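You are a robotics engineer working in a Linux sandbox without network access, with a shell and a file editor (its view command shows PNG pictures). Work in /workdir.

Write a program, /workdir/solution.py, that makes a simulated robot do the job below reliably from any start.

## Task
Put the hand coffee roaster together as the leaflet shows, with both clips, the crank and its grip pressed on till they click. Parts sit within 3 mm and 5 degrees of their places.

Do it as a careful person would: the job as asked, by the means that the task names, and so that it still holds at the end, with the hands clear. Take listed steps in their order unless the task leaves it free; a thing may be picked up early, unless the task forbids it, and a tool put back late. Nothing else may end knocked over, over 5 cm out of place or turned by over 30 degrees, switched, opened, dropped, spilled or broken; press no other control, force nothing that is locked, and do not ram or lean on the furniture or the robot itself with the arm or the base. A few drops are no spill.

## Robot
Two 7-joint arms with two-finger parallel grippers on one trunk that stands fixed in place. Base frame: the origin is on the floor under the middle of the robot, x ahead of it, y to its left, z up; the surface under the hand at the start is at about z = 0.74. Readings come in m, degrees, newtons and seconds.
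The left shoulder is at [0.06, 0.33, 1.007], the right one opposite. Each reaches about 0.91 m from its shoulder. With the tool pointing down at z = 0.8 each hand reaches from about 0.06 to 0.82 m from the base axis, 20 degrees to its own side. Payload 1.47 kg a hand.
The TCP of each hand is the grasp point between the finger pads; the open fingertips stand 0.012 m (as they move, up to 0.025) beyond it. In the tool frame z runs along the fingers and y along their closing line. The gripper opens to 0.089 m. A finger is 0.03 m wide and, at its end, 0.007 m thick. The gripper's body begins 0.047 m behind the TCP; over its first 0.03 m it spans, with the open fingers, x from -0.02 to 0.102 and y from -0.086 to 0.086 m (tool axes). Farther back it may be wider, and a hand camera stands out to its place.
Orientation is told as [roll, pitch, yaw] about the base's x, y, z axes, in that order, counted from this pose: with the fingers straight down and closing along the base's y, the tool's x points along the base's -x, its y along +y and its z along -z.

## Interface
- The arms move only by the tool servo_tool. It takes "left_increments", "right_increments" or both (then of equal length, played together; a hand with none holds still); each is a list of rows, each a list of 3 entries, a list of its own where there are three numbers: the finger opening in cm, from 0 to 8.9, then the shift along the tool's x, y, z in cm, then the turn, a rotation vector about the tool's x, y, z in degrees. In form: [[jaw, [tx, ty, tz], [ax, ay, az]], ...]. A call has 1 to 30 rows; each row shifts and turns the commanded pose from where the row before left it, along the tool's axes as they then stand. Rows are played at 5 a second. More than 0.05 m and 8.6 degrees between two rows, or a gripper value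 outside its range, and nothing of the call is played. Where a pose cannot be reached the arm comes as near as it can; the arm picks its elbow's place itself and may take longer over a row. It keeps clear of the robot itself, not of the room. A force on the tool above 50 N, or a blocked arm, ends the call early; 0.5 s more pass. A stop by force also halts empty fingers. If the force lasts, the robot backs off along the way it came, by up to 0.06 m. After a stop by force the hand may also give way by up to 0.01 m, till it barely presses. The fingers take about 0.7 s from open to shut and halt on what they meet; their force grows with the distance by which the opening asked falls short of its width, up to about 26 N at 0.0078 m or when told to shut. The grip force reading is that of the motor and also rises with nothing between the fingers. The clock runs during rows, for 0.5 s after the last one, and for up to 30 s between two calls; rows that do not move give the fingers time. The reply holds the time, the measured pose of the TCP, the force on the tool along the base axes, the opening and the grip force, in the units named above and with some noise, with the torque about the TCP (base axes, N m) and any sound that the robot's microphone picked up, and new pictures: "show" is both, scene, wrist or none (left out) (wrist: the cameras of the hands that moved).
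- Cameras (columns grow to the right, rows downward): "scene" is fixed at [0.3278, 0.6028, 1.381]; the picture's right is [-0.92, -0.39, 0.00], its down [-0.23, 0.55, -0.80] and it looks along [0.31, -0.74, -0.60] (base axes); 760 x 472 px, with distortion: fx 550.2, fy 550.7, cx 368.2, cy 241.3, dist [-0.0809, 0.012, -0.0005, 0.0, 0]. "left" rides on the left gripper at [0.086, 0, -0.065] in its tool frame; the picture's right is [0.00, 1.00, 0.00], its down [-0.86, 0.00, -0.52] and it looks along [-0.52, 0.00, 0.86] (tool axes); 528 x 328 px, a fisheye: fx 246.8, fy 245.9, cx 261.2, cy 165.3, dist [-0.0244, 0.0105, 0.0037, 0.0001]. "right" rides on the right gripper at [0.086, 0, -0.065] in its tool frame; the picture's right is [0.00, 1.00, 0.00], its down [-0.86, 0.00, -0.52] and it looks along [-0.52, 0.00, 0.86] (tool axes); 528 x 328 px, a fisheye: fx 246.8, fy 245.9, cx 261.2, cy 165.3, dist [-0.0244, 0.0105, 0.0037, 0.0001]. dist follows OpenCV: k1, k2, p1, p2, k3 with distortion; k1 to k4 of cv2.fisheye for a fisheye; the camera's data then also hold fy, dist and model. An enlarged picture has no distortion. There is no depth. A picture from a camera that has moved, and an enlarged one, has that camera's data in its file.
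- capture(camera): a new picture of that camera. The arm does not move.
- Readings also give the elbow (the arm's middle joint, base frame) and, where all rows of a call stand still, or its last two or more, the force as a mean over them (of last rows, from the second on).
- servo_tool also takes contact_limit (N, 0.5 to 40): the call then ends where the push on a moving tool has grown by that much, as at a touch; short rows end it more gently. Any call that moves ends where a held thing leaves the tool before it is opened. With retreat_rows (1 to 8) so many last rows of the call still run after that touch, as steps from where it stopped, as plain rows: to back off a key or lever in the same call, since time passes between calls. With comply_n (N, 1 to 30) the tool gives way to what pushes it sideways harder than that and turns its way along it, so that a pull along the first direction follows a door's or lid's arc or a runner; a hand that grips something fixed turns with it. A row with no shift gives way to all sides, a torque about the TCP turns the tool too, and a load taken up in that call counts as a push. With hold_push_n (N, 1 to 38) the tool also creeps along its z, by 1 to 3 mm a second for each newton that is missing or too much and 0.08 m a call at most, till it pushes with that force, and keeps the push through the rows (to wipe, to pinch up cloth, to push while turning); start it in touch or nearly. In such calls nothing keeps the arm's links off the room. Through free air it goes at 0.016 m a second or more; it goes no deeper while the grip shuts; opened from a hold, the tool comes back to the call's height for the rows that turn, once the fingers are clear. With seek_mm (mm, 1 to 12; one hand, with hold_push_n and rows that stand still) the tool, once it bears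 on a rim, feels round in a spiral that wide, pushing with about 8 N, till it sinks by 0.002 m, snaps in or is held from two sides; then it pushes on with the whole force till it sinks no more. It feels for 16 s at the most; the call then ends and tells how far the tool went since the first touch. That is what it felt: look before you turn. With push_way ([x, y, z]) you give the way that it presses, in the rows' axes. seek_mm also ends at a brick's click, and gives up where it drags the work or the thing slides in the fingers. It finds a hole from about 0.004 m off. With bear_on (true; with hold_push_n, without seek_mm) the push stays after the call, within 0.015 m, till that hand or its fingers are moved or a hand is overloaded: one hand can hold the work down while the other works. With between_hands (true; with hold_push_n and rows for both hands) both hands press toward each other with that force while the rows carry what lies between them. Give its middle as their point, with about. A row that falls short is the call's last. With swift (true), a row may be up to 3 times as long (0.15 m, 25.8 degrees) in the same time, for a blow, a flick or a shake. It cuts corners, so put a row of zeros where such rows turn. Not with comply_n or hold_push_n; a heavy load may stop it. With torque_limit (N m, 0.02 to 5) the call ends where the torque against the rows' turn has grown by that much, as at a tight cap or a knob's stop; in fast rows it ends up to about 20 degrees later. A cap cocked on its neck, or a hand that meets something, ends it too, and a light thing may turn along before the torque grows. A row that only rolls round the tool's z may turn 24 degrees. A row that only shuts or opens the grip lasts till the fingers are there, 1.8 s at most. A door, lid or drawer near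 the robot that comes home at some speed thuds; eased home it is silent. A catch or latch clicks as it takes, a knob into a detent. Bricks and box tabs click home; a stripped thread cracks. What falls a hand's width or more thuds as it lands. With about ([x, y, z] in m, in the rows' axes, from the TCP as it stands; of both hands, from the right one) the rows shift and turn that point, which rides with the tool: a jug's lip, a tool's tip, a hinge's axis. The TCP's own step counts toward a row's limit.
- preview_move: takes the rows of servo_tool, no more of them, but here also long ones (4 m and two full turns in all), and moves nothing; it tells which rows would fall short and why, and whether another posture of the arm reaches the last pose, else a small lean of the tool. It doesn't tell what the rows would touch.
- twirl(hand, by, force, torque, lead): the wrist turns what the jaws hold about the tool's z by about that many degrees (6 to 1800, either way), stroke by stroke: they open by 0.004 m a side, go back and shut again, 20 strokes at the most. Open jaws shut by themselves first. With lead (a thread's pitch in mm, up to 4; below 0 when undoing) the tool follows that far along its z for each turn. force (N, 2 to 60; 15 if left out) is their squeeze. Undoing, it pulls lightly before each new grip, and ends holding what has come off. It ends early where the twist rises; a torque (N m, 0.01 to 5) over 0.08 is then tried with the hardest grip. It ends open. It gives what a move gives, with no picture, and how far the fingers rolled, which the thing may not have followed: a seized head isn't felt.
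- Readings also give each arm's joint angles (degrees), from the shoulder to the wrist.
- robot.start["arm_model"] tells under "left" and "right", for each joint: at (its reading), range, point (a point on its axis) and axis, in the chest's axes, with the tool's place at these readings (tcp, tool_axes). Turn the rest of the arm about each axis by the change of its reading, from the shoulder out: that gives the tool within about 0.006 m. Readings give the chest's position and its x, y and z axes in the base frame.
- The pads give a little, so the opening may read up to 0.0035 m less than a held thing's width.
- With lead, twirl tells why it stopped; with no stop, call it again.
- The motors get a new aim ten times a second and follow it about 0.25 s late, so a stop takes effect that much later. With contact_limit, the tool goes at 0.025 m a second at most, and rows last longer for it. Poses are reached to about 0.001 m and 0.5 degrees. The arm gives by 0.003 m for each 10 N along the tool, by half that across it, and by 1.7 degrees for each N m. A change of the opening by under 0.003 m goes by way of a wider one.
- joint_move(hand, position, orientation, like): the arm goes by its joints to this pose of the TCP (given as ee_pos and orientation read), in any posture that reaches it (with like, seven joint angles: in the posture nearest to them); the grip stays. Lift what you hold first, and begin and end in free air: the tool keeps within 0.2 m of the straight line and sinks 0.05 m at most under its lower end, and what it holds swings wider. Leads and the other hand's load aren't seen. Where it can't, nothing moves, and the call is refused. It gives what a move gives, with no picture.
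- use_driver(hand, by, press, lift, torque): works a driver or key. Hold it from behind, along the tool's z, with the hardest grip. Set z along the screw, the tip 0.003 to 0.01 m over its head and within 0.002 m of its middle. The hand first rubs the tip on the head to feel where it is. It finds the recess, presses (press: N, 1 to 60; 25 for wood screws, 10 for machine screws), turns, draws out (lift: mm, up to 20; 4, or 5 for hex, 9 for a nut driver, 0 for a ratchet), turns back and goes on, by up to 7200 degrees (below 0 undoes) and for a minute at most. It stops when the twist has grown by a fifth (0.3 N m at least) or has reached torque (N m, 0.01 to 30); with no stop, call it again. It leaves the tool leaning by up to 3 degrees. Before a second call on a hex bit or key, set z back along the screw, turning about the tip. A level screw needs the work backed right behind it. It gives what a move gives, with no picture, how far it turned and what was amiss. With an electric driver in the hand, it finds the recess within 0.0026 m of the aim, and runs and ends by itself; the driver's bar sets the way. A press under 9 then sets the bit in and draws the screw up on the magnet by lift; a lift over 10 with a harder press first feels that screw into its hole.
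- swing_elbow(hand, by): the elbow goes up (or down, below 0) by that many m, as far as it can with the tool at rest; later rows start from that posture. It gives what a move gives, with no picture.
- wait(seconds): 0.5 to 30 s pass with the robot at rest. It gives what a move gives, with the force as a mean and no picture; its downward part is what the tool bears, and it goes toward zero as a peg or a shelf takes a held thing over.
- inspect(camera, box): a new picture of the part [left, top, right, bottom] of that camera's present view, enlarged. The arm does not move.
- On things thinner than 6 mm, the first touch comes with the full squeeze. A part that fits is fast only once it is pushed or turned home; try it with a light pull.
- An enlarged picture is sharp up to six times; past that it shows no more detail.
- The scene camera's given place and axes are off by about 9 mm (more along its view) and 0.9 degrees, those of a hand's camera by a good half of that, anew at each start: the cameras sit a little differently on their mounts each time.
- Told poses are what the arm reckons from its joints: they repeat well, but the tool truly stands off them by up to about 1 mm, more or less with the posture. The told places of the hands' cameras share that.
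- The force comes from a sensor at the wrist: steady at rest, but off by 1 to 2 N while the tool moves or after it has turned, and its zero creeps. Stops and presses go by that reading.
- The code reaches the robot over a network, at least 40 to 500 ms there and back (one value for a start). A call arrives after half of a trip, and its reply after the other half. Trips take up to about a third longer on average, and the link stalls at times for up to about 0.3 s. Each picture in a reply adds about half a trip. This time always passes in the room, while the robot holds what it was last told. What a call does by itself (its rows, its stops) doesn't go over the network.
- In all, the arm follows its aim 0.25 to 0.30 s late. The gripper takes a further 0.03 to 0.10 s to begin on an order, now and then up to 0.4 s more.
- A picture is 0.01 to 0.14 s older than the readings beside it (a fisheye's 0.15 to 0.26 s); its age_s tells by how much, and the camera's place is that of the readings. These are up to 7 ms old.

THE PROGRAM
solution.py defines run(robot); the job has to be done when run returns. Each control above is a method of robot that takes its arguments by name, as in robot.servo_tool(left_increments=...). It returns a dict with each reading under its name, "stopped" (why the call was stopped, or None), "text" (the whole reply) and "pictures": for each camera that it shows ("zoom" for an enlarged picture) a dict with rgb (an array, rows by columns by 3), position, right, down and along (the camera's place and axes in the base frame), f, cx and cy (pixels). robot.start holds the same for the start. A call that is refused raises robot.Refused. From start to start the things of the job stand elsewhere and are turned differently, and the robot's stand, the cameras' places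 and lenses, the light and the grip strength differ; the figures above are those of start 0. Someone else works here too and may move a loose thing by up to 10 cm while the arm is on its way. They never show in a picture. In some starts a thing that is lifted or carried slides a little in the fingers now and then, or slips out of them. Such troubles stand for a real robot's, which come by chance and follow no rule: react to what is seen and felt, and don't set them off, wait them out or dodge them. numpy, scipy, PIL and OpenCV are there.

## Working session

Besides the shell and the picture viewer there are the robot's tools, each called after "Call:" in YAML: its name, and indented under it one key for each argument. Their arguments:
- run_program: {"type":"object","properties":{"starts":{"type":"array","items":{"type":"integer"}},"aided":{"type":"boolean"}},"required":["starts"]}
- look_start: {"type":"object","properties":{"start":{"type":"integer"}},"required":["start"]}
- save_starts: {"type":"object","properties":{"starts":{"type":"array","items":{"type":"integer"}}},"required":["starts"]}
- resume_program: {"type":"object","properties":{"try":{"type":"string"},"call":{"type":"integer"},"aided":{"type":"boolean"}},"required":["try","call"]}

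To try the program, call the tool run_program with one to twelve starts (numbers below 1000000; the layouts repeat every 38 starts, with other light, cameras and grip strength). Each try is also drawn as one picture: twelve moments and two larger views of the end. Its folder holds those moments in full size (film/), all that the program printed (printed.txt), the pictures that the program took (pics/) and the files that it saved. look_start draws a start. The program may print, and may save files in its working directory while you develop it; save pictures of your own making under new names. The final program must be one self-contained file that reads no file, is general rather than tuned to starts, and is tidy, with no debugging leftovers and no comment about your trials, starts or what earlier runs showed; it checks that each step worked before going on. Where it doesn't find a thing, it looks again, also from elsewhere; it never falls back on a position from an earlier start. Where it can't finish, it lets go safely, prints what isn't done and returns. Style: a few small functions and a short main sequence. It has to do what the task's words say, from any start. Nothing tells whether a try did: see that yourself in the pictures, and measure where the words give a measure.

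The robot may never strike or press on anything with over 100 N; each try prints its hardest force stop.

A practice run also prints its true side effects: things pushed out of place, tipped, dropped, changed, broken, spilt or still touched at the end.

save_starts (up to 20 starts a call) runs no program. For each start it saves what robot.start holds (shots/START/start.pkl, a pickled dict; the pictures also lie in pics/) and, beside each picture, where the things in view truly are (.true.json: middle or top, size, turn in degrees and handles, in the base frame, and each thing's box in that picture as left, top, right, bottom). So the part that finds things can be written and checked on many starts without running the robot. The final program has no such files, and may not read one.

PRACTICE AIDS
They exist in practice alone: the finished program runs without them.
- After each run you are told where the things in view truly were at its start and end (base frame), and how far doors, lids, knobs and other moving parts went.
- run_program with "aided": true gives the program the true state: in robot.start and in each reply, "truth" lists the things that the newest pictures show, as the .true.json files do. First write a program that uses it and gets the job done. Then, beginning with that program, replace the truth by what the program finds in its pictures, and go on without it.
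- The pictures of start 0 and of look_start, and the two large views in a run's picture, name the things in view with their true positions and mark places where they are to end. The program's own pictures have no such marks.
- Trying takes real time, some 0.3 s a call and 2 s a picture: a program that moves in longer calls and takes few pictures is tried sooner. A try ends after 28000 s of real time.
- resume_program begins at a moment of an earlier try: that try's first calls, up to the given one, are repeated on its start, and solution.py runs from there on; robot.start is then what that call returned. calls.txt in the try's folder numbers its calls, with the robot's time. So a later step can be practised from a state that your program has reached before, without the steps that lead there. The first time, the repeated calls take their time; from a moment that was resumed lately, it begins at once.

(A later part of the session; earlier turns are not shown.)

```bash
cd /workdir && cat src/c_view.py src/d_find.py
```

```text
# ---------------------------------------------------------------- pictures

def sample(image, pixels):
    grid = pixels.astype(np.float32).reshape(-1, 2)
    rows = np.pad(grid, ((0, -len(grid) % 512), (0, 0))).reshape(-1, 512, 2)
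    values = cv2.remap(image, rows, None, cv2.INTER_LINEAR)
    return values.reshape(-1, image.shape[2])[:len(grid)].reshape(*pixels.shape[:-1], -1)


def told_camera(picture):
    axes = np.array([picture['right'], picture['down'], picture['along']]).T
    return frame(1000 * np.array(picture['position']), Rotation.from_matrix(axes).as_matrix())


class View:
    """An enlarged picture of a hand's camera, with that camera's pose."""

    def __init__(self, picture, gap, correction):
        self.picture, self.f, self.centre = picture, picture['f'], np.array([picture['cx'], picture['cy']])
        self.tone, self.blurred = np.log(picture['rgb'].astype(np.float32) + 25), {}
        self.tool = told_camera(picture) @ inv(MOUNT)
        self.fingers, self.knuckles = fingers(self.tool, gap), fingers(self.tool, gap, KNUCKLE)
        self.correct(correction)
        self.clear = np.ones(self.tone.shape[:2], np.float32)
        for thing in self.fingers + self.knuckles:
            cv2.fillConvexPoly(self.clear, cv2.convexHull(self.pixels(thing.corners).astype(np.int32)), 0)

    def correct(self, correction):
        self.camera = told_camera(self.picture) @ correction
        self.eye = self.camera[:3, 3]

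    def pixels(self, points):
        seen = (points - self.eye) @ self.camera[:3, :3]
        return self.f * seen[..., :2] / seen[..., 2:] + self.centre

    def shows(self, pixels, border=4):
        return ((pixels > border) & (pixels < np.array(self.tone.shape[1::-1]) - 1 - border)).all(-1)

    def scale(self, point):
        """Pixels to a millimetre at this point."""
        return self.f / ((point - self.eye) @ self.camera[:3, 2])

    def trace(self, points, tangents):
        """Pixels of edge points and the edges' normals in the picture."""
        pixels = self.pixels(points)
        along = self.pixels(points + 0.1 * tangents) - pixels
        return pixels, unit(along[..., ::-1] * (1, -1))

    def edges(self, things, others=()):
        """Points and tangents of the things' edges, as far as the picture shows them."""
        points, tangents = outlines(things, self.eye, [*others, *self.fingers, *self.knuckles])
        shown = self.shows(self.pixels(points))
        return points[shown], tangents[shown]

    def contrast(self, pixels, normals, blur):
        if blur not in self.blurred:
            self.blurred[blur] = slope_products(self.tone, blur)
        return across(sample(self.blurred[blur], pixels), normals[..., 0], normals[..., 1])


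def slope_products(tone, blur):
    smooth = cv2.GaussianBlur(tone, (0, 0), blur)
    slopes = [cv2.Sobel(smooth, -1, *order) * blur / 8 for order in ((1, 0), (0, 1))]
    return np.dstack([cv2.transform(slopes[a] * slopes[b], np.full((1, 3), 1 / 3)) for a, b in ((0, 0), (0, 1), (1, 1))])


def across(products, nx, ny):
    """How strongly the colour changes along this normal, less how strongly it does square to it."""
    xx, xy, yy = np.moveaxis(products, -1, 0)
    power = np.maximum(xx * (nx * nx) + xy * (2 * nx * ny) + yy * (ny * ny), 0)
    return np.maximum(np.sqrt(power) - np.sqrt(np.maximum(xx + yy - power, 0)), 0)


def saturate(contrast):
    return contrast ** 2 / (contrast ** 2 + 0.02 ** 2)


def beside_colour(tone, colour, reach):
    """A weight that is greatest near this colour, and near glare that may hide it."""
    red, green, blue = np.moveaxis(tone, -1, 0)
    features = np.stack([red - blue, red - green, green], axis=-1)
    match = ((features > colour[0]) & (features < colour[1])).all(-1) | (red > 5.55)
    return 0.3 + 0.7 * cv2.dilate(match.astype(np.float32), np.ones((reach, reach)))


def nearest_edges(view, pixels, normals, reach):
    """For each point: the step along its normal to the likeliest edge, and that edge's weight."""
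    steps = np.linspace(-2.5, 2.5, 2 * int(5 * reach) + 1) * reach
    profile = view.contrast(pixels[:, None] + normals[:, None] * steps[:, None], normals[:, None], 1.0)
    before, here, after = profile[:, :-2], profile[:, 1:-1], profile[:, 2:]
    merit = saturate(here) * (here >= before) * (here > after) * np.exp(-0.5 * (steps[1:-1] / reach) ** 2)
    k = np.arange(len(pixels)), merit.argmax(1)
    fine = 0.5 * (after[k] - before[k]) / np.maximum(2 * here[k] - before[k] - after[k], 1e-6)
    return steps[k[1] + 1] + fine.clip(-0.5, 0.5) * (steps[1] - steps[0]), merit[k]


def fit_edges(shots, motion, freedom, reaches=(4, 3, 2, 2, 1.5, 1.2)):
    """The numbers x for which motion(x, view) lays the outlines onto the edges in the views.

    shots holds (view, points, tangents); freedom tells how far each number is likely to stray
    from zero. Also gives the support: the share of the outlines that the pictures bear out.
    """
    freedom = np.array(freedom, float)
    x, steps = np.zeros(len(freedom)), np.diag(freedom) * 1e-3
    for reach in reaches:
        matrix, pull, merits = np.eye(len(x)), -x / np.maximum(freedom, 1e-9), []
        for view, points, tangents in shots:
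            pose = motion(x, view)
            pixels, normals = view.trace(apply(pose, points), tangents @ pose[:3, :3].T)
            miss, merit = nearest_edges(view, pixels, normals, reach)
            slopes = 1e3 * np.array([dot(view.pixels(apply(motion(x + s, view), points)) - pixels, normals)
                                     for s in steps])
            weighted = slopes * merit / (3 * reach) ** 2
            matrix, pull = matrix + weighted @ slopes.T, pull + weighted @ miss
            merits.append(merit)
        x += np.linalg.solve(matrix, pull) * freedom
    return x, np.concatenate(merits).mean()


def best_trial(shots, pivot, spread, steps):
    """Tries motions about the pivot on a grid, and gives the one that puts most outline on edges."""
    radius = max(norm(points - points.mean(0), axis=1).max() for _, points, _ in shots)
    steps = [*steps] + [np.degrees(steps[0] / radius)] * 3
    grid = np.array(list(product(*[np.linspace(-s, s, 2 * int(np.ceil(s / d)) + 1) for s, d in zip(spread, steps)])))
    trials = np.tile(np.eye(4), (len(grid), 1, 1))
    trials[:, :3, :3], trials[:, :3, 3] = Rotation.from_rotvec(grid[:, 3:], degrees=True).as_matrix(), grid[:, :3]
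    trials, score = pivot @ trials @ inv(pivot), 0
    axes = trials[:, :3, :3].transpose(0, 2, 1)
    for view, points, tangents in shots:
        k = np.linspace(0, len(points) - 1, min(len(points), 200)).astype(int)
        pixels, normals = view.trace(points[k] @ axes + trials[:, None, :3, 3], tangents[k] @ axes)
        blur = max(1.0, round(0.5 * steps[0] * view.scale(points.mean(0))))
        score = score + saturate(view.contrast(pixels, normals, blur) / 2).mean(1)
    return trials[np.argmax(score * (1 - 0.02 * ((grid / np.maximum(spread, 1e-9)) ** 2).sum(1)))]


def register(views, things, others, spread, freedom, pivot=None):
    """The motion that takes these things to where the views show them, and its support.

    spread bounds the search and freedom the fit after it, as nudges of the pivot.
    """
    pivot = shift(*things[0].middle) if pivot is None else pivot
    facing = [view for view in views if view.shows(view.pixels(things[0].corners)).any()]
    shots = [shot for shot in ((view, *view.edges(things, others)) for view in facing) if len(shot[1]) > 30]
    if not shots:
        return np.eye(4), 0.0
    rough = best_trial(shots, pivot, spread, [max(spread[:3]) / 8 + 0.2] * 3)
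    x, support = fit_edges(shots, lambda x, _: rough @ pivot @ nudge(x) @ inv(pivot), freedom)
    return rough @ pivot @ nudge(x) @ inv(pivot), support


# ---------------------------------------------------------------- finding parts

CORNER, CELL, CELLS, WAYS = np.array([230.0, -470.0]), 1.5, (492, 630), 8
XS, YS = np.meshgrid(*[start + CELL * np.arange(count) for start, count in zip(CORNER, CELLS)])


def ground_plan(view, z):
    """The cells of the table's map that the view may show, its picture of them at height z, and which it shows."""
    corners = np.array(list(product(*[(0, n) for n in view.tone.shape[1::-1]]))) - view.centre
    rays = np.c_[corners, np.full(4, view.f)] @ view.camera[:3, :3].T
    reached = ((view.eye + rays * (view.eye[2] - z) / np.maximum(-rays[:, 2:], 1))[:, :2] - CORNER) / CELL
    low = np.clip(reached.min(0), 0, np.subtract(CELLS, 8)).astype(int)
    high = np.clip(reached.max(0), low + 8, CELLS).astype(int)
    level = view.camera[:3, :3].T @ np.c_[np.eye(3)[:, :2] * CELL, np.r_[CORNER + CELL * low, z] - view.eye]
    lens = np.array([[view.f, 0, view.centre[0]], [0, view.f, view.centre[1]], [0, 0, 1]])
    tone, shown = [cv2.warpPerspective(image, lens @ level, high - low, flags=cv2.INTER_LINEAR | cv2.WARP_INVERSE_MAP,
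                                       borderMode=border)
                   for image, border in ((view.tone, cv2.BORDER_REPLICATE), (view.clear, cv2.BORDER_CONSTANT))]
    return np.s_[low[1]:high[1], low[0]:high[0]], tone, shown


def edge_maps(views, z, colour, pool):
    """For each of several directions: where the views agree on an edge at height z, beside this colour."""
    maps, count = np.zeros((WAYS, *CELLS[::-1]), np.float32), np.full(CELLS[::-1], 0.3, np.float32)
    for view in views:
        cells, tone, shown = ground_plan(view, z)
        products = slope_products(tone, 0.7)
        gate = shown * beside_colour(tone, colour, 3)
        count[cells] += shown
        for edges, a in zip(maps, np.pi * np.arange(WAYS, dtype=np.float32) / WAYS):
            edges[cells] += saturate(across(products, np.cos(a), np.sin(a)) / 1.5) * gate
    maps = [cv2.GaussianBlur(m / count, (0, 0), 0.6 * pool) for m in maps]
    return np.array([(m - 0.7 * cv2.blur(m, (5 * pool + 4,) * 2))[::pool, ::pool] for m in maps])


def template(things):
    """The level edges on top of the things, which stand about the origin: points, normals and colours."""
    rows, above = [], np.array([0, 0, 1e5])
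    for thing in things:
        points, tangents = outlines([thing], above, things)
        inward = unit((thing.middle - points) * (1, 1, 0))
        k = (abs(tangents[:, 2]) < 0.7) & ~thing.hides(points + 0.6 * inward, above)
        normals = np.cross(tangents[k], (0, 0, 1))
        normals *= np.where(dot(normals, points[k]) < 0, -1, 1)[:, None]
        rows += [(p, np.degrees(np.arctan2(n[1], n[0])), thing.shape.colour) for p, n in zip(points[k], normals)]
    return [np.array(column) for column in zip(*[rows[k] for k in np.linspace(0, len(rows) - 1, 90).astype(int)])]


def sightings(views, things, turns, allowed, count):
    """The likeliest motions that put the things, which stand at the origin, onto allowed cells of the table."""
    middle = shift(*-np.mean([t.middle[:2] for t in things], axis=0))
    points, normals, colours = template([t.moved(middle) for t in things])
    radius, sides = norm(points[:, :2], axis=1).max(), np.round(normals / 90).astype(int) % 4
    pool = 1 if radius < 35 else 2
    cell, allowed = CELL * pool, allowed[::pool, ::pool]
    rim = int(radius / cell) + 2
    layers = np.unique(np.c_[np.round(points[:, 2] / 3 / pool), colours.reshape(-1, 6)], axis=0, return_inverse=True)[1]
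    maps = [np.pad(edge_maps(views, TABLE + points[layers == k, 2].mean(), colours[layers == k][0], pool),
                   ((0, 0), (rim, rim), (rim, rim))) for k in range(layers.max() + 1)]
    best, headings = np.zeros(allowed.shape, np.float32), np.zeros(allowed.shape)
    for yaw in np.arange(0, 360 / turns, np.degrees(2 * cell / radius)):
        spots = np.round(apply(turn(z=yaw), points)[:, :2] / cell).astype(int) + rim
        ways = np.round((normals + yaw) / 180 * WAYS).astype(int) % WAYS
        sums = np.zeros((4, *best.shape), np.float32)
        for (i, j), way, layer, side in zip(spots, ways, layers, sides):
            sums[side] += maps[layer][way, j:j + len(best), i:i + len(best.T)]
        score = np.maximum(sums, 0).prod(0) * allowed
        headings[score > best] = yaw
        best = np.maximum(best, score)
    for _ in range(count):
        j, i = np.unravel_index(best.argmax(), best.shape)
        yield shift(*(CORNER + cell * np.array([i, j])), TABLE) @ turn(z=headings[j, i]) @ middle
        cv2.circle(best, (int(i), int(j)), 13, 0, -1)


def distances(things):
    """How far each cell of the map is from the nearest of these things."""
    free = np.ones(CELLS[::-1], np.uint8)
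    for thing in things:
        cv2.fillConvexPoly(free, cv2.convexHull(((thing.corners[:, :2] - CORNER) / CELL).astype(np.int32)), 0)
    return CELL * np.minimum(cv2.distanceTransform(free, cv2.DIST_L2, 3), 1e3)


def find(views, things, others, near=None):
    """The motion that takes the things, which stand at the origin, to where the views show them; or None."""
    part = things[0].shape
    upright = things[0].pose[2, 2] > 0.99
    allowed = (distances(others) > 6) & (XS < 910) & (abs(YS) < 420)
    if near is not None:
        allowed &= np.hypot(XS - near[0], YS - near[1]) < 150
    twist = 0 if part.round and upright else 150 / part.radius
    found = []
    guesses = list(sightings(views, things, len(part.symmetries) if upright else 1, allowed, 10 if part.radius < 50 else 2))
    for rough in guesses + [guess @ turn(z=180) for guess in guesses if part.load]:
        motion, support = register(views, [t.moved(rough) for t in things], others,
                                   (3, 3, 0, 0, 0, twist), (2, 2, 1, 0, 0, twist / 2))
        found.append((support, motion @ rough))
    support, motion = max(found, key=lambda entry: entry[0])
    return level(motion) if support > 0.33 else None


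def level(pose):
    """The pose set down flat on the table."""
    return shift(*pose[:2, 3], TABLE) @ turn(z=heading(pose))


def surroundings(views, things):
    """Heights of what is not of the kit: warm-coloured clutter, and the leaflets' slopes at the back."""
    warmth = np.full(CELLS[::-1], np.inf, np.float32)
    for view in views:
        cells, tone, shown = ground_plan(view, TABLE)
        warmth[cells] = np.minimum(warmth[cells], np.where(shown > 0.9, tone[..., 0] - tone[..., 2], np.inf))
    clutter = (warmth > 0.2) & np.isfinite(warmth) & (distances(things) > 14)
    clutter = cv2.morphologyEx(clutter.astype(np.uint8), cv2.MORPH_OPEN, np.ones((4, 4)))
    lines = edge_maps(views, TABLE, PALE, 1)[0].sum(0) * (XS[0] > 720)
    foot = XS[0, np.argmax(lines > 0.6 * lines.max())]
    slope = 1.8 * (XS - foot + 5)
    for x, y, _ in (thing.middle for thing in things if thing.corners[:, 0].max() > foot - 5):
        slope[abs(YS - y) < 45] = 0
    return (TABLE + np.maximum(np.where(clutter, 50, 1.5), slope)).astype(np.float32)


def has_label(views, base):
    """How much brighter than the rest of that side the place of the FRONT label is."""
    xs, zs = np.meshgrid(np.arange(-45, 45.1, 0.5), np.arange(3, 7.1, 0.5))
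    points, marks = apply(base, np.dstack([xs, np.full(xs.shape, -46.5), zs])), [0.0]
    for view in views:
        if angle(unit(view.eye - points[0, 90]), -base[:3, 1]) < 78:
            light = sample(view.tone, view.pixels(points))[..., 1].mean(0)
            marks.append(light[abs(xs[0]) < 12].mean() - np.median(light[abs(xs[0]) > 18]))
    return max(marks)
```

```bash
cd /workdir && cat src/e_hand.py src/f_plan.py
```

```text
# ---------------------------------------------------------------- the arms

WIDE = 88.9


class Hand:
    def __init__(self, robot, side):
        self.robot, self.side, self.reply = robot, side, robot.start
        self.sign = 1 if side == 'left' else -1
        self.opening, self.correction, self.matches = WIDE, np.eye(4), []
        self.held, self.grasp = None, None

    @property
    def pose(self):
        axes = Rotation.from_euler('xyz', self.reply[f'{self.side}_orientation'], degrees=True).as_matrix()
        return frame(1000 * np.array(self.reply[f'{self.side}_ee_pos']), axes) @ DOWN

    @property
    def gap(self):
        return 1000 * self.reply[f'{self.side}_finger_gap']

    def posture(self, poses):
        """With the elbow up: the stretch from shoulder to wrist, the wrist's bend, and the last joint's spin."""
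        axis = poses[..., :3, 2]
        wrist = flange = poses[..., :3, 3] - 247 * axis - (60, 330 * self.sign, 1007)
        for _ in range(5):
            stretch = norm(wrist, axis=-1)
            elbow = np.arccos(np.clip((stretch ** 2 + 351 ** 2 - 298 ** 2) / (2 * 351 * stretch), -1, 1))
            slope = (np.arcsin(wrist[..., 2] / stretch) - elbow - np.radians(12.7))[..., None]
            forearm = unit(wrist * (1, 1, 0)) * np.cos(slope) + np.sin(slope) * (0, 0, 1)
            side = unit(forearm - axis * dot(forearm, axis)[..., None])
            wrist = flange - 76 * side
        bend = angle(forearm, axis) * np.sign(dot(side, unit(wrist * (1, 1, 0))) + 0.5)
        return stretch, bend, np.degrees(np.arctan2(dot(side, poses[..., :3, 1]), dot(side, poses[..., :3, 0])))

    def strain(self, poses):
        """What it costs to hold these poses; infinite where the arm cannot."""
        stretch, bend, spin = self.posture(poses)
        able = (stretch > 230) & (stretch < 636) & (bend > 14) & (bend < 150) & (abs(spin) < 163)
        return np.where(able, ((stretch - 440) / 190) ** 4 + (spin / 160) ** 6 + (18 / bend) ** 4, np.inf)

    def spun(self, pose, spin):
        return pose @ turn(z=self.posture(pose)[2] - spin)

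    def play(self, poses, rests=0, **options):
        """Sends the hand through the poses, one to a row; tells whether nothing stopped it."""
        steps = [offset(inv(a) @ b) for a, b in zip([self.pose, *poses], poses)] + [np.zeros(6)] * rests
        rows = [[self.opening / 10, (step[:3] / 10).tolist(), step[3:].tolist()] for step in steps]
        for k in range(0, len(rows), 30):
            self.reply = self.robot.servo_tool(**{f'{self.side}_increments': rows[k:k + 30]}, **options)
            if self.reply['stopped']:
                return False
        return True

    def move(self, *goals, pace=42, rests=1, **options):
        poses = [p for a, b in zip([self.pose, *goals], goals) for p in steps_between(a, b, pace)]
        return self.play(poses, rests, **options)

    def set_opening(self, opening):
        self.opening = min(opening, WIDE)
        self.play([], rests=2)

    def unfold(self, pose):
        """Goes to the pose by the joints, into the posture with the elbow up."""
        x, y = pose[:2, 3] - (60, 330 * self.sign)
        like = [-self.sign * np.degrees(np.arctan2(y, x)), -20, 0, 140, 0, 60, self.sign * self.posture(pose)[2]]
        angles = Rotation.from_matrix((pose @ DOWN)[:3, :3]).as_euler('xyz', degrees=True)
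        self.reply = self.robot.joint_move(hand=self.side, position=(pose[:3, 3] / 1000).tolist(),
                                           orientation=angles.tolist(), like=[float(a) for a in like])

    def look(self, point, radius):
        """An enlarged picture of what lies within this radius of the point."""
        lens = self.robot.start['pictures'][self.side]
        ray = apply(inv(self.pose @ MOUNT), point)
        centre = lens['f'] * np.arctan2(norm(ray[:2]), ray[2]) * unit(ray[:2]) + (lens['cx'], lens['cy'])
        half = np.clip(lens['f'] * np.arctan2(radius, norm(ray)), 44, 150)
        centre = np.clip(centre, half, np.array(lens['rgb'].shape[1::-1]) - half)
        reply = self.robot.inspect(camera=self.side, box=np.r_[centre - half, centre + half].astype(int).tolist())
        return View(reply['pictures']['zoom'], self.gap, self.correction)


class Bench:
    """The two hands, and all that is known of the table."""

    def __init__(self, robot):
        self.hands = [Hand(robot, side) for side in ('left', 'right')]
        self.things, self.base = [], None
        self.ground = np.full(CELLS[::-1], TABLE + 1.5, np.float32)

    def other(self, hand):
        return self.hands[hand is self.hands[0]]

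    def family(self, thing):
        """The thing with all that it holds."""
        return [thing, *[other for other in self.things if other.holder is thing]]

    def rest(self, things):
        return [other for other in self.things if other not in things]

    def carry(self, thing, motion):
        for member in self.family(thing):
            member.pose = motion @ member.pose

    def heights(self, without):
        heights = self.ground.copy()
        for thing in self.rest(without):
            for solid in thing.shape.solids:
                (left, near), (right, far) = [cells_at(f(apply(thing.pose, solid.corners), 0)) for f in (np.min, np.max)]
                cells = np.s_[near:far + 1, left:right + 1]
                starts = apply(inv(thing.pose), np.c_[XS[cells].ravel(), YS[cells].ravel(), np.full(XS[cells].size, 2e3)])
                tops = 2e3 - solid.first_hit(starts, -thing.pose[2:3, :3])
                heights[cells] = np.maximum(heights[cells], tops.reshape(XS[cells].shape))
        return heights


def cells_at(points):
    return np.clip(((points[..., :2] - CORNER) / CELL + 0.5).astype(int), 0, np.subtract(CELLS, 1))


def height_under(points, heights):
    cells = cells_at(points)
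    return heights[cells[..., 1], cells[..., 0]]


def widened(heights, margin):
    return cv2.dilate(heights, cv2.getStructuringElement(cv2.MORPH_ELLIPSE, (2 * int(margin / CELL) + 1,) * 2))


def route(bench, hand, goal):
    """Poses on the way to the goal, raised over all that stands in between; the last joint keeps off its stop."""
    start, held = hand.pose, [hand.held] if hand.held else []
    spins, way = hand.posture(np.array([start, goal]))[2], goal[:3, 3] - start[:3, 3]
    swing = unit(np.cross(start[:3, 2], goal[:3, 2])) * angle(start[:3, 2], goal[:3, 2])
    count = int(max(norm(way) / 36, np.hypot(norm(swing), spins[1] - spins[0]) / 7)) + 2
    poses = np.array([hand.spun(shift(*start[:3, 3] + s * way) @ turn(*s * swing) @ frame(axes=start[:3, :3]),
                                spins[0] + s * (spins[1] - spins[0])) for s in np.linspace(0, 1, count)])
    points = np.concatenate([gripper(0, WIDE)[::3], *[apply(hand.grasp, t.shape.points[::5]) for t in held]])
    points = apply(poses, points)
    heights = np.maximum(widened(bench.heights(held), 20), TABLE + 25)
    lifts = np.maximum((height_under(points, heights) + 18 - points[..., 2]).max(1), 0)
    poses[:, 2, 3] += maximum_filter1d(lifts, 3)
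    return [*poses, goal]


def travel(bench, hand, goal):
    for _ in range(3):
        hand.move(*route(bench, hand, goal), pace=48, rests=2)
        if hand.held:
            check_hold(hand)
        if norm(offset(inv(goal) @ hand.pose)) < 4:
            return
    raise Trouble(f'the {hand.side} hand does not get to its place')


def check_hold(hand):
    hand.held.pose = hand.pose @ hand.grasp
    if hand.gap < 1:
        raise Trouble(f'the {hand.held.shape.name} has slipped out of the fingers')


def park(bench, hand):
    """Takes the hand out of the other's way."""
    place = shift(340, 390 * hand.sign, 1000)
    if norm(hand.pose[:3, 3] - place[:3, 3]) > 20:
        travel(bench, hand, hand.spun(place @ DOWN, np.clip(hand.posture(hand.pose)[2], -120, 120)))


def vantage(hand, eye, target):
    """A pose of the hand that puts its camera at the eye with the target in view; or None."""
    poses = np.array([shift(*eye) @ turn(z=yaw) @ turn(y=pitch) @ DOWN @ shift(*-MOUNT[:3, 3])
                      for pitch in (0, 15, 30) for yaw in range(0, 360, 10)])
    aside = angle((poses @ MOUNT)[:, :3, 2], unit(np.subtract(target, eye)))
    costs = hand.strain(poses) + np.where(aside < 35, (aside / 18) ** 2, np.inf) + 8 * (1 + poses[:, 2, 2])
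    return poses[costs.argmin()] if np.isfinite(costs.min()) else None


# ---------------------------------------------------------------- choosing a grasp

SLACK, EASE, HOVER = 8.0, 4.0, 55.0


@dataclass
class Plan:
    """Which hand takes a part, its poses at the part and at the part's next place, and the part's width there."""
    hand: Hand
    pick: np.ndarray
    place: np.ndarray
    width: float


@lru_cache
def grasps(part):
    """For each pinch of the part: its width, the hand's poses on the part, and what each of them costs."""
    found = []
    for rank, (centre, width) in enumerate(part.pinches):
        sheet = np.array(list(product(range(-40, 41), (width / 2 - 0.4,), range(-40, 41))))
        patch = apply(centre, sheet[part.distance(apply(centre, sheet)) < 0])
        hand, poses, costs = gripper(width + 1, width + 1)[::2], [], []
        for tilt, flip, depth, side in product(range(-180, 180, 10), (0, 180) if len(part.symmetries) == 1 else (0,),
                                               (3, 5, 7, 9, 12, 16, 22, 30), (0, -8, 8)):
            pose = centre @ turn(y=180 + tilt) @ turn(z=flip) @ shift(side, 0, depth - fingertip(width))
            x, _, z = (apply(inv(pose), patch) - (0, 0, fingertip(width))).T
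            pressed = -z[(abs(x) < 13) & (z < -2.5) & (z > -38)]
            near = apply(pose, hand)
            near = near[((near > part.low - 1) & (near < part.high + 1)).all(1)]
            if len(pressed) > 12 and pressed.mean() > 3.5 and (part.distance(near) > 0).all():
                poses.append(pose)
                costs.append(20 / np.sqrt(len(pressed)) + 14 / (pressed.mean() - 2.5)
                             + depth / 20 + abs(side) / 8 + abs(tilt) / 15 + np.sqrt(rank))
        found.append((width, np.array(poses), np.array(costs)))
    return found


def crowding(poses, width, slack, maps):
    """What the nearness of other things costs at these poses; infinite where the hand would touch one."""
    hand, costs = gripper(width, min(width + slack, WIDE)), np.full(poses.shape[:-2], np.inf)
    bulky = np.clip(-hand[:, 2] / 40, 0, 1)
    for k in np.flatnonzero((poses[..., 2, 2] < -0.1).any(1)):
        usable = poses[k, :, 2, 2] < -0.1
        points = apply(poses[k, usable].astype(np.float32), hand)
        cells = cells_at(points)
        cells = cells[..., 1] * CELLS[0] + cells[..., 0]
        touches = [(heights.ravel()[cells] + 0.8 + margin * bulky > points[..., 2]).any(1) for margin, heights in maps]
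        costs[k, usable] = np.where(touches[0], np.inf, np.sum(touches[1:], axis=0))
    return costs


def plan(bench, hands, thing, target, doubt=0.0, hover=shift(z=HOVER)):
    """The cheapest way to take the thing from where it is to the target pose, or None; doubt varies the choice."""
    heights = bench.heights(bench.family(thing))
    maps = [(margin, widened(heights, margin)) for margin in (1.5, 4.5, 9, 18)]
    best, chosen = np.inf, None
    for width, poses, costs in grasps(thing.shape):
        ends = [(pose @ thing.shape.symmetries)[:, None] @ poses for pose in (thing.pose, target)]
        room = [crowding(end, width, slack, maps) + doubt * np.random.random(end.shape[:2])
                for end, slack in zip(ends, (SLACK, EASE))]
        for hand in hands:
            pick, place = [cost + np.maximum(hand.strain(end), hand.strain(back @ end))
                           for cost, end, back in zip(room, ends, (shift(z=HOVER), hover))]
            totals = costs + pick.min(0) + place.min(0)
            k = totals.argmin()
            if totals[k] < best:
                spins = [hand.posture(end[:, k])[2] for end in ends]
                i = (pick[:, k] + abs(spins[0] - hand.posture(hand.pose)[2]) / 300).argmin()
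                j = (place[:, k] + abs(spins[1] - spins[0][i]) / 300).argmin()
                best, chosen = totals[k], Plan(hand, ends[0][i, k], ends[1][j, k], width)
    return chosen


def open_spots(bench, thing, poses):
    """For each of these poses of the thing: how far it would stay from everything else."""
    room = np.where(bench.ground > TABLE + 5, 0, distances(bench.rest(bench.family(thing))))
    points = lattice(*zip(thing.shape.low, thing.shape.high), 10)
    return height_under(apply(poses, points), room).min(1)
```

```bash
cd /workdir && cat src/g_steps.py src/h_main.py
```

```text
# ---------------------------------------------------------------- getting to know the table

def calibrate_on_fingers(hand):
    """Finds how the camera sits on its mount from the look of the fingers; gives what was matched."""
    views = []
    for opening, radius in ((40, 30), (WIDE, 56)):
        hand.set_opening(opening)
        views.append(hand.look(apply(hand.pose, (0, 0, fingertip(opening) - 14)), radius))
    camera, shots = views[0].camera, [(view, *view.edges(view.fingers)) for view in views]
    rough = best_trial(shots, camera, (12, 12, 9, 0, 0, 0), (1.2, 1.2, 3))
    x, _ = fit_edges(shots, lambda x, _: rough @ camera @ nudge(x) @ inv(camera), (3, 3, 3, 0.4, 0.4, 0.4),
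                     (8, 6, 4, 3, 2, 1.5, 1.5))
    motion = rough @ camera @ nudge(x) @ inv(camera)
    hand.correction = inv(camera) @ inv(motion) @ camera @ hand.correction
    hand.matches = [(view, points[::4], view.pixels(apply(motion, points[::4]))) for view, points, _ in shots]


def calibrate_on_base(bench, hand):
    """Refines the camera's mount, and the base's pose, from views of the base's four sides."""
    base, views, matches = bench.base, [], []
    eyes = apply(base.pose, [(0, -135, 225), (110, 0, 225), (0, 135, 225), (-110, 0, 225)])
    poses = [pose for pose in (vantage(hand, eye, base.middle) for eye in eyes) if pose is not None]
    poses.sort(key=lambda pose: hand.posture(pose)[2], reverse=bool(hand.posture(hand.pose)[2] > 0))
    for pose in poses:
        travel(bench, hand, pose)
        views.append(view := hand.look(base.middle, 105))
        motion, support = register([view], [base], bench.things, (7, 7, 0, 0, 0, 2), (3, 3, 3, 0.5, 0.5, 1))
        points = view.edges([base], bench.things)[0][::8]
        if support > 0.35:
            matches.append((view, points, view.pixels(apply(motion, points))))
    if len(matches) < 3:
        raise Trouble('the base is not where it was')

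    def misses(x):
        errors = [x / (5, 5, 5, 0.6, 0.6, 0.6, 5, 5, 0.5, 3)]
        for seen, pose in ((hand.matches, np.eye(4)), (matches, base.pose @ shift(*x[6:9]) @ turn(z=x[9]) @ inv(base.pose))):
            for view, points, pixels in seen:
                view.correct(hand.correction @ nudge(x[:6]))
                errors.append((view.pixels(apply(pose, points)) - pixels).ravel() * 2 / np.sqrt(len(points)))
        return np.concatenate(errors)

    x = least_squares(misses, np.zeros(10), loss='soft_l1', f_scale=0.3).x
    hand.correction, base.pose = hand.correction @ nudge(x[:6]), level(base.pose @ shift(*x[6:9]) @ turn(z=x[9]))
    return views


def overlook(bench, hand, x, y, spin):
    """A wide view of the table about this point."""
    pose = hand.spun(shift(x, y, 1050) @ DOWN, spin)
    for _ in range(2):
        pose = hand.spun(shift(*(x, y) + 70 * pose[:2, 0], 1050) @ DOWN, spin)
    while np.isinf(hand.strain(pose)):
        pose = hand.spun(shift(*pose[:2, 3] + 20 * unit((400, 200 * hand.sign) - pose[:2, 3]), 1050) @ DOWN, spin)
    travel(bench, hand, pose)
    return hand.look(apply(pose, (-70, 0, 310)), 185)


def survey(bench, spin=160):
    views = []
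    for hand in bench.hands:
        park(bench, bench.other(hand))
        views += [overlook(bench, hand, x, y * hand.sign, -spin * hand.sign)
                  for x, y in ((430, 280), (660, 280), (660, 80), (430, 80))]
    return views


def take_stock(bench):
    """Finds all parts of the kit, looking again from other sides while one is missing."""
    views, missing = [], list(KIT)
    for spin in (160, 90, -90):
        views += survey(bench, spin)
        for part in list(missing):
            holder = Thing(part, np.eye(4))
            things = [holder, *[Thing(held, pose, holder) for held, pose in part.load]]
            motion = find(views, things, bench.things)
            if motion is not None:
                bench.things += things
                bench.carry(holder, motion)
                missing.remove(part)
        if not missing:
            bench.base, bench.ground = bench.things[0], surroundings(views, bench.things)
            return
    raise Trouble('not found: ' + ', '.join(part.name for part in missing))


def confirm(bench, view, thing):
    """Corrects the pose of a thing on the table from a close view."""
    twist = 0 if thing.shape.round else 170 / thing.shape.radius
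    motion, support = register([view], [thing], bench.things, (8, 8, 0, 0, 0, twist), (2, 2, 0.3, 0, 0, twist / 2))
    if support < 0.35:
        raise Trouble(f'the {thing.shape.name} is not where it was')
    bench.carry(thing, motion)


# ---------------------------------------------------------------- handling

def close_on(hand, pose, width):
    """Comes down to the pose and shuts the fingers on what is this wide."""
    hand.move(shift(z=22) @ pose, pace=25, rests=0)
    if not hand.move(pose, pace=5, contact_limit=5):
        raise Trouble('the fingers met something on the way down')
    hand.move(pose)
    hand.set_opening(0)
    if not width - 4 < hand.gap < width + 2.5 or hand.gap < 1:
        raise Trouble(f'the fingers hold {hand.gap:.0f} mm instead of {width:.0f} mm')


def let_go(hand, width, back):
    hand.held = None
    hand.set_opening(width + EASE)
    hand.move(back @ hand.pose, pace=20, rests=2)


def pick_up(bench, thing, chosen):
    hand, grasp = chosen.hand, inv(chosen.pick) @ thing.pose
    park(bench, bench.other(hand))
    hand.opening = min(chosen.width + SLACK, WIDE)
    travel(bench, hand, shift(z=HOVER) @ chosen.pick)
    confirm(bench, hand.look(thing.middle, thing.shape.radius + 15), thing)
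    close_on(hand, thing.pose @ inv(grasp), chosen.width)
    hand.origin, thing.was = hand.pose, thing.pose
    missed = offset(inv(hand.pose) @ thing.pose @ inv(grasp))
    hand.held, hand.grasp, thing.holder = thing, shift(missed[0], 0, missed[2]) @ grasp, None
    hand.move(shift(z=HOVER) @ hand.pose, pace=14, rests=0)
    check_hold(hand)


def check_grasp(bench, hand, view):
    """Corrects where the held thing sits in the fingers."""
    thing = hand.held
    thing.pose = view.tool @ hand.grasp
    motion, support = register([view], [thing], [], (3, 0, 5, 0, 6, 0), (0.5, 0.3, 1, 0.3, 1, 0.4),
                               pivot=view.tool @ shift(z=fingertip(hand.gap) - 6))
    thing.pose = motion @ thing.pose
    hand.grasp = inv(view.tool) @ thing.pose


def put_down(bench, thing, spot):
    """Moves the thing to this pose on the table; tells whether there was a way to."""
    chosen = plan(bench, bench.hands, thing, spot)
    if chosen is None:
        return False
    hand = chosen.hand
    pick_up(bench, thing, chosen)
    travel(bench, hand, shift(z=HOVER) @ chosen.place)
    hand.move(shift(z=10) @ chosen.place, pace=15, rests=0)
    hand.move(shift(z=-2) @ chosen.place, pace=2, contact_limit=4)
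    thing.pose = level(hand.pose @ hand.grasp)
    let_go(hand, chosen.width, shift(z=HOVER))
    return True


def set_up_base(bench):
    """Calibrates both cameras, and sets the base down with its crank end towards the right hand."""
    base = bench.base
    near, far = sorted(bench.hands, key=lambda hand: -hand.sign * base.middle[1])
    park(bench, far)
    views = calibrate_on_base(bench, near)
    base.pose = max((base.pose @ symmetry for symmetry in BASE.symmetries), key=lambda pose: has_label(views, pose))
    spots = np.array([base.pose, *[shift(x, y, TABLE) @ turn(z=yaw) for x, y, yaw in
                                   product(range(420, 561, 10), range(-100, 101, 10), (-90, -100, -110))]])
    astray = norm((spots[:, :2, 3] - (470, 0)) / 90, axis=1) + angle(spots[:, :3, 0], np.array([-0.17, -0.98, 0])) / 25
    costs = astray ** 2 + 100 / (open_spots(bench, base, spots) + 1)
    if costs[0] > costs.min() + 3 and not put_down(bench, base, spots[costs.argmin()]):
        raise Trouble('no way to turn the base')
    park(bench, near)
    calibrate_on_base(bench, far)


# ---------------------------------------------------------------- the leaflet's steps

@dataclass
class Step:
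    """A part, its seat on the base, the kind of part that takes it, and how deep it goes in along its own z.

    A part with a drop is let go that far above its seat; one with a press is pushed home with that force.
    """
    part: Part
    seat: np.ndarray
    taker: Part
    entry: float
    drop: float = 0.0
    press: float = 0.0


LEAFLET = [Step(PAN, shift(z=10), BASE, 18),
           Step(CUP, shift(z=13), PAN, 7),
           Step(WICK, shift(z=16), CUP, 8, drop=17),
           Step(RING, shift(z=35), CUP, 6),
           Step(LID, shift(z=43), RING, 6),
           *[Step(STAND, shift(x, 0, 10) @ ACROSS, BASE, 18) for x in (-62, 62)],
           *[Step(SHIELD, shift(0, y, 10), BASE, 18) for y in (35.4, -35.4)],
           *[Step(BEARING, shift(x, 0, 98.5) @ ACROSS, STAND, 23.5) for x in (-62, 62)],
           Step(DRUM, shift(z=107), BEARING, 19),
           *[Step(CLIP, shift(x, 0, 113.5) @ ACROSS, STAND, 8.5, press=30) for x in (-62, 62)],
           Step(CRANK, shift(78.7, 0, 107) @ OUTWARD, DRUM, 13.3, press=30),
           Step(GRIP, shift(85, 0, 69) @ OUTWARD, CRANK, 20, press=30)]


def measure_seat(bench, view, step):
    """The seat's pose: first from the whole roaster, then from the parts that take this one."""
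    roaster, seat = bench.family(bench.base), bench.base.pose @ step.seat
    takers = [t for t in roaster if t.shape is step.taker and t.shape.distance(apply(inv(t.pose), seat[None, :3, 3])) < 60]
    motion, support = register([view], takers, bench.things, (2, 2, 0, 0, 0, 0), (1, 1, 0.3, 0, 0, 0.2))
    if support < 0.3:
        raise Trouble('the roaster is not where it was')
    return motion @ seat


def insert(hand, goal, way, step):
    """Brings the hand along the way to the goal, feeling for the opening if the part does not go in."""
    def left():
        return (goal - hand.pose)[:3, 3] @ way

    mouth = shift(*-way * (step.entry + 4)) @ goal
    hand.move(mouth, pace=15, rests=2)
    hand.move(mouth, shift(*way * (0 if step.drop else 2.5)) @ goal, pace=2.5, contact_limit=4)
    if left() > 2.5 and not step.press or left() > step.entry - 2:
        hand.play([], rests=10, hold_push_n=10, seek_mm=3, push_way=(way @ hand.pose[:3, :3]).tolist())
    if step.press:
        hand.move(shift(*way * (left() + 14)) @ hand.pose, pace=1.5, contact_limit=step.press)
    check_hold(hand)
    if left() > 2.5:
        raise Trouble(f'the {step.part.name} stops {left():.0f} mm short of its seat')


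def steady_drum(bench, hand):
    """Takes hold of the drum from above, with the camera away from the crank."""
    drum = next(thing for thing in bench.things if thing.shape is DRUM)
    pose = drum.pose @ shift(-20, 0, fingertip(56) - 12) @ DOWN
    hand.opening = 56 + SLACK
    travel(bench, hand, shift(z=HOVER) @ pose)
    close_on(hand, pose, 56)


def look_around(bench, point, radius, hands):
    """Views of the point from three sides, by the first of these hands that gets there."""
    for hand in hands:
        eyes = [np.array(point) + apply(turn(z=yaw), (110, 0, 230)) for yaw in (60, 180, 300)]
        poses = [pose for pose in (vantage(hand, eye, point) for eye in eyes) if pose is not None]
        if len(poses) > 1:
            park(bench, bench.other(hand))
            views = []
            for pose in sorted(poses, key=lambda pose: hand.posture(pose)[2], reverse=bool(hand.posture(hand.pose)[2] > 0)):
                travel(bench, hand, pose)
                views.append(hand.look(point, radius))
            return views
    return []


def search(bench, thing):
    """Finds a thing again that is not where it was thought to be."""
    root = thing.holder if thing.holder not in (None, bench.base) else thing
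    family, near = bench.family(root), np.r_[root.middle[:2], TABLE]
    views = look_around(bench, near, 140, sorted(bench.hands, key=lambda hand: -hand.sign * near[1]))
    local = [t.moved(inv(root.pose)) for t in family]
    pose = find(views, local, bench.rest(family), near) if root.shape not in (STAND, SHIELD, DRUM) else None
    if pose is None:
        raise Trouble(f'the {thing.shape.name} is lost')
    bench.carry(root, pose @ inv(root.pose))


def free_hands(bench):
    for hand in bench.hands:
        if hand.held and hand.gap > 1:
            hand.move(shift(z=HOVER) @ hand.pose, pace=10)
            check_hold(hand)
            travel(bench, hand, shift(z=HOVER) @ hand.origin)
            hand.move(shift(z=8) @ hand.origin, pace=15, rests=2)
            hand.move(shift(z=-2) @ hand.origin, pace=2, contact_limit=4)
            hand.held.pose = hand.pose @ hand.grasp
        if hand.opening == 0:
            let_go(hand, hand.gap + 4, shift(z=HOVER))


def do_step(bench, step):
    thing = min((t for t in bench.things if t.shape is step.part and t.holder is not bench.base), key=lambda t: t.middle[0])
    for attempt in range(3):
        try:
            return fit_part(bench, step, thing, attempt)
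        except Trouble as trouble:
            print(trouble)
            free_hands(bench)
            if thing.shape in (STAND, SHIELD, DRUM) and attempt == 0:
                look_around(bench, np.r_[thing.middle[:2], TABLE], 140, sorted(bench.hands, key=lambda hand: -hand.sign * thing.middle[1]))
                if thing.holder is None:
                    thing.pose = thing.was
            else:
                search(bench, thing)
    raise Trouble(f'the {step.part.name} is not in its place')


def fit_part(bench, step, thing, attempt):
    lift = shift(z=step.drop)
    target = bench.base.pose @ step.seat @ lift
    way = -target[:3, 2]
    sideways, back = abs(way[2]) < 0.5, shift(*-way * (step.entry + 25))
    hands = bench.hands[1:] if sideways else bench.hands
    chosen = plan(bench, hands, thing, target, attempt, hover=back)
    if chosen is None:
        for yaw in range(0, 360, 45):
            spots = np.array([shift(x, y, TABLE) @ turn(z=yaw) for x in range(340, 621, 20) for y in range(-260, 1, 20)])
            spot = spots[open_spots(bench, thing, spots).argmax()]
            was, thing.pose = thing.pose, spot
            onward, thing.pose = plan(bench, hands, thing, target, hover=back), was
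            if onward and put_down(bench, thing, spot):
                break
        chosen = plan(bench, hands, thing, target, hover=back)
    if chosen is None:
        raise Trouble(f'no way to take the {step.part.name} to its seat')
    hand = chosen.hand
    place = inv(target) @ chosen.place @ inv(chosen.pick) @ thing.pose
    pick_up(bench, thing, chosen)
    if sideways:
        travel(bench, hand, shift(*-way * 60) @ back @ chosen.place)
        steady_drum(bench, bench.other(hand))
        hand.move(back @ chosen.place, rests=2)
    else:
        travel(bench, hand, back @ chosen.place)
    view = hand.look((thing.middle + target[:3, 3]) / 2, 95)
    check_grasp(bench, hand, view)
    seat = measure_seat(bench, view, step)
    insert(hand, seat @ lift @ place @ inv(hand.grasp), way, step)
    thing.pose, thing.holder = bench.base.pose @ step.seat, bench.base
    let_go(hand, chosen.width, shift(*-way * HOVER))
    if sideways:
        let_go(bench.other(hand), 56, shift(z=HOVER))
    view = hand.look(thing.middle, thing.shape.radius + 20)
    motion, support = register([view], [thing], bench.things, (4, 4, 0, 0, 0, 0), (2, 2, 0.5, 1, 1, 1))


def run(robot):
    bench = Bench(robot)
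    try:
        for hand in bench.hands:
            hand.unfold(hand.spun(shift(340, 390 * hand.sign, 1000) @ DOWN, -120 * hand.sign))
            calibrate_on_fingers(hand)
        take_stock(bench)
        set_up_base(bench)
        for step in LEAFLET:
            do_step(bench, step)
    except Trouble as trouble:
        print('Not done:', trouble)
```

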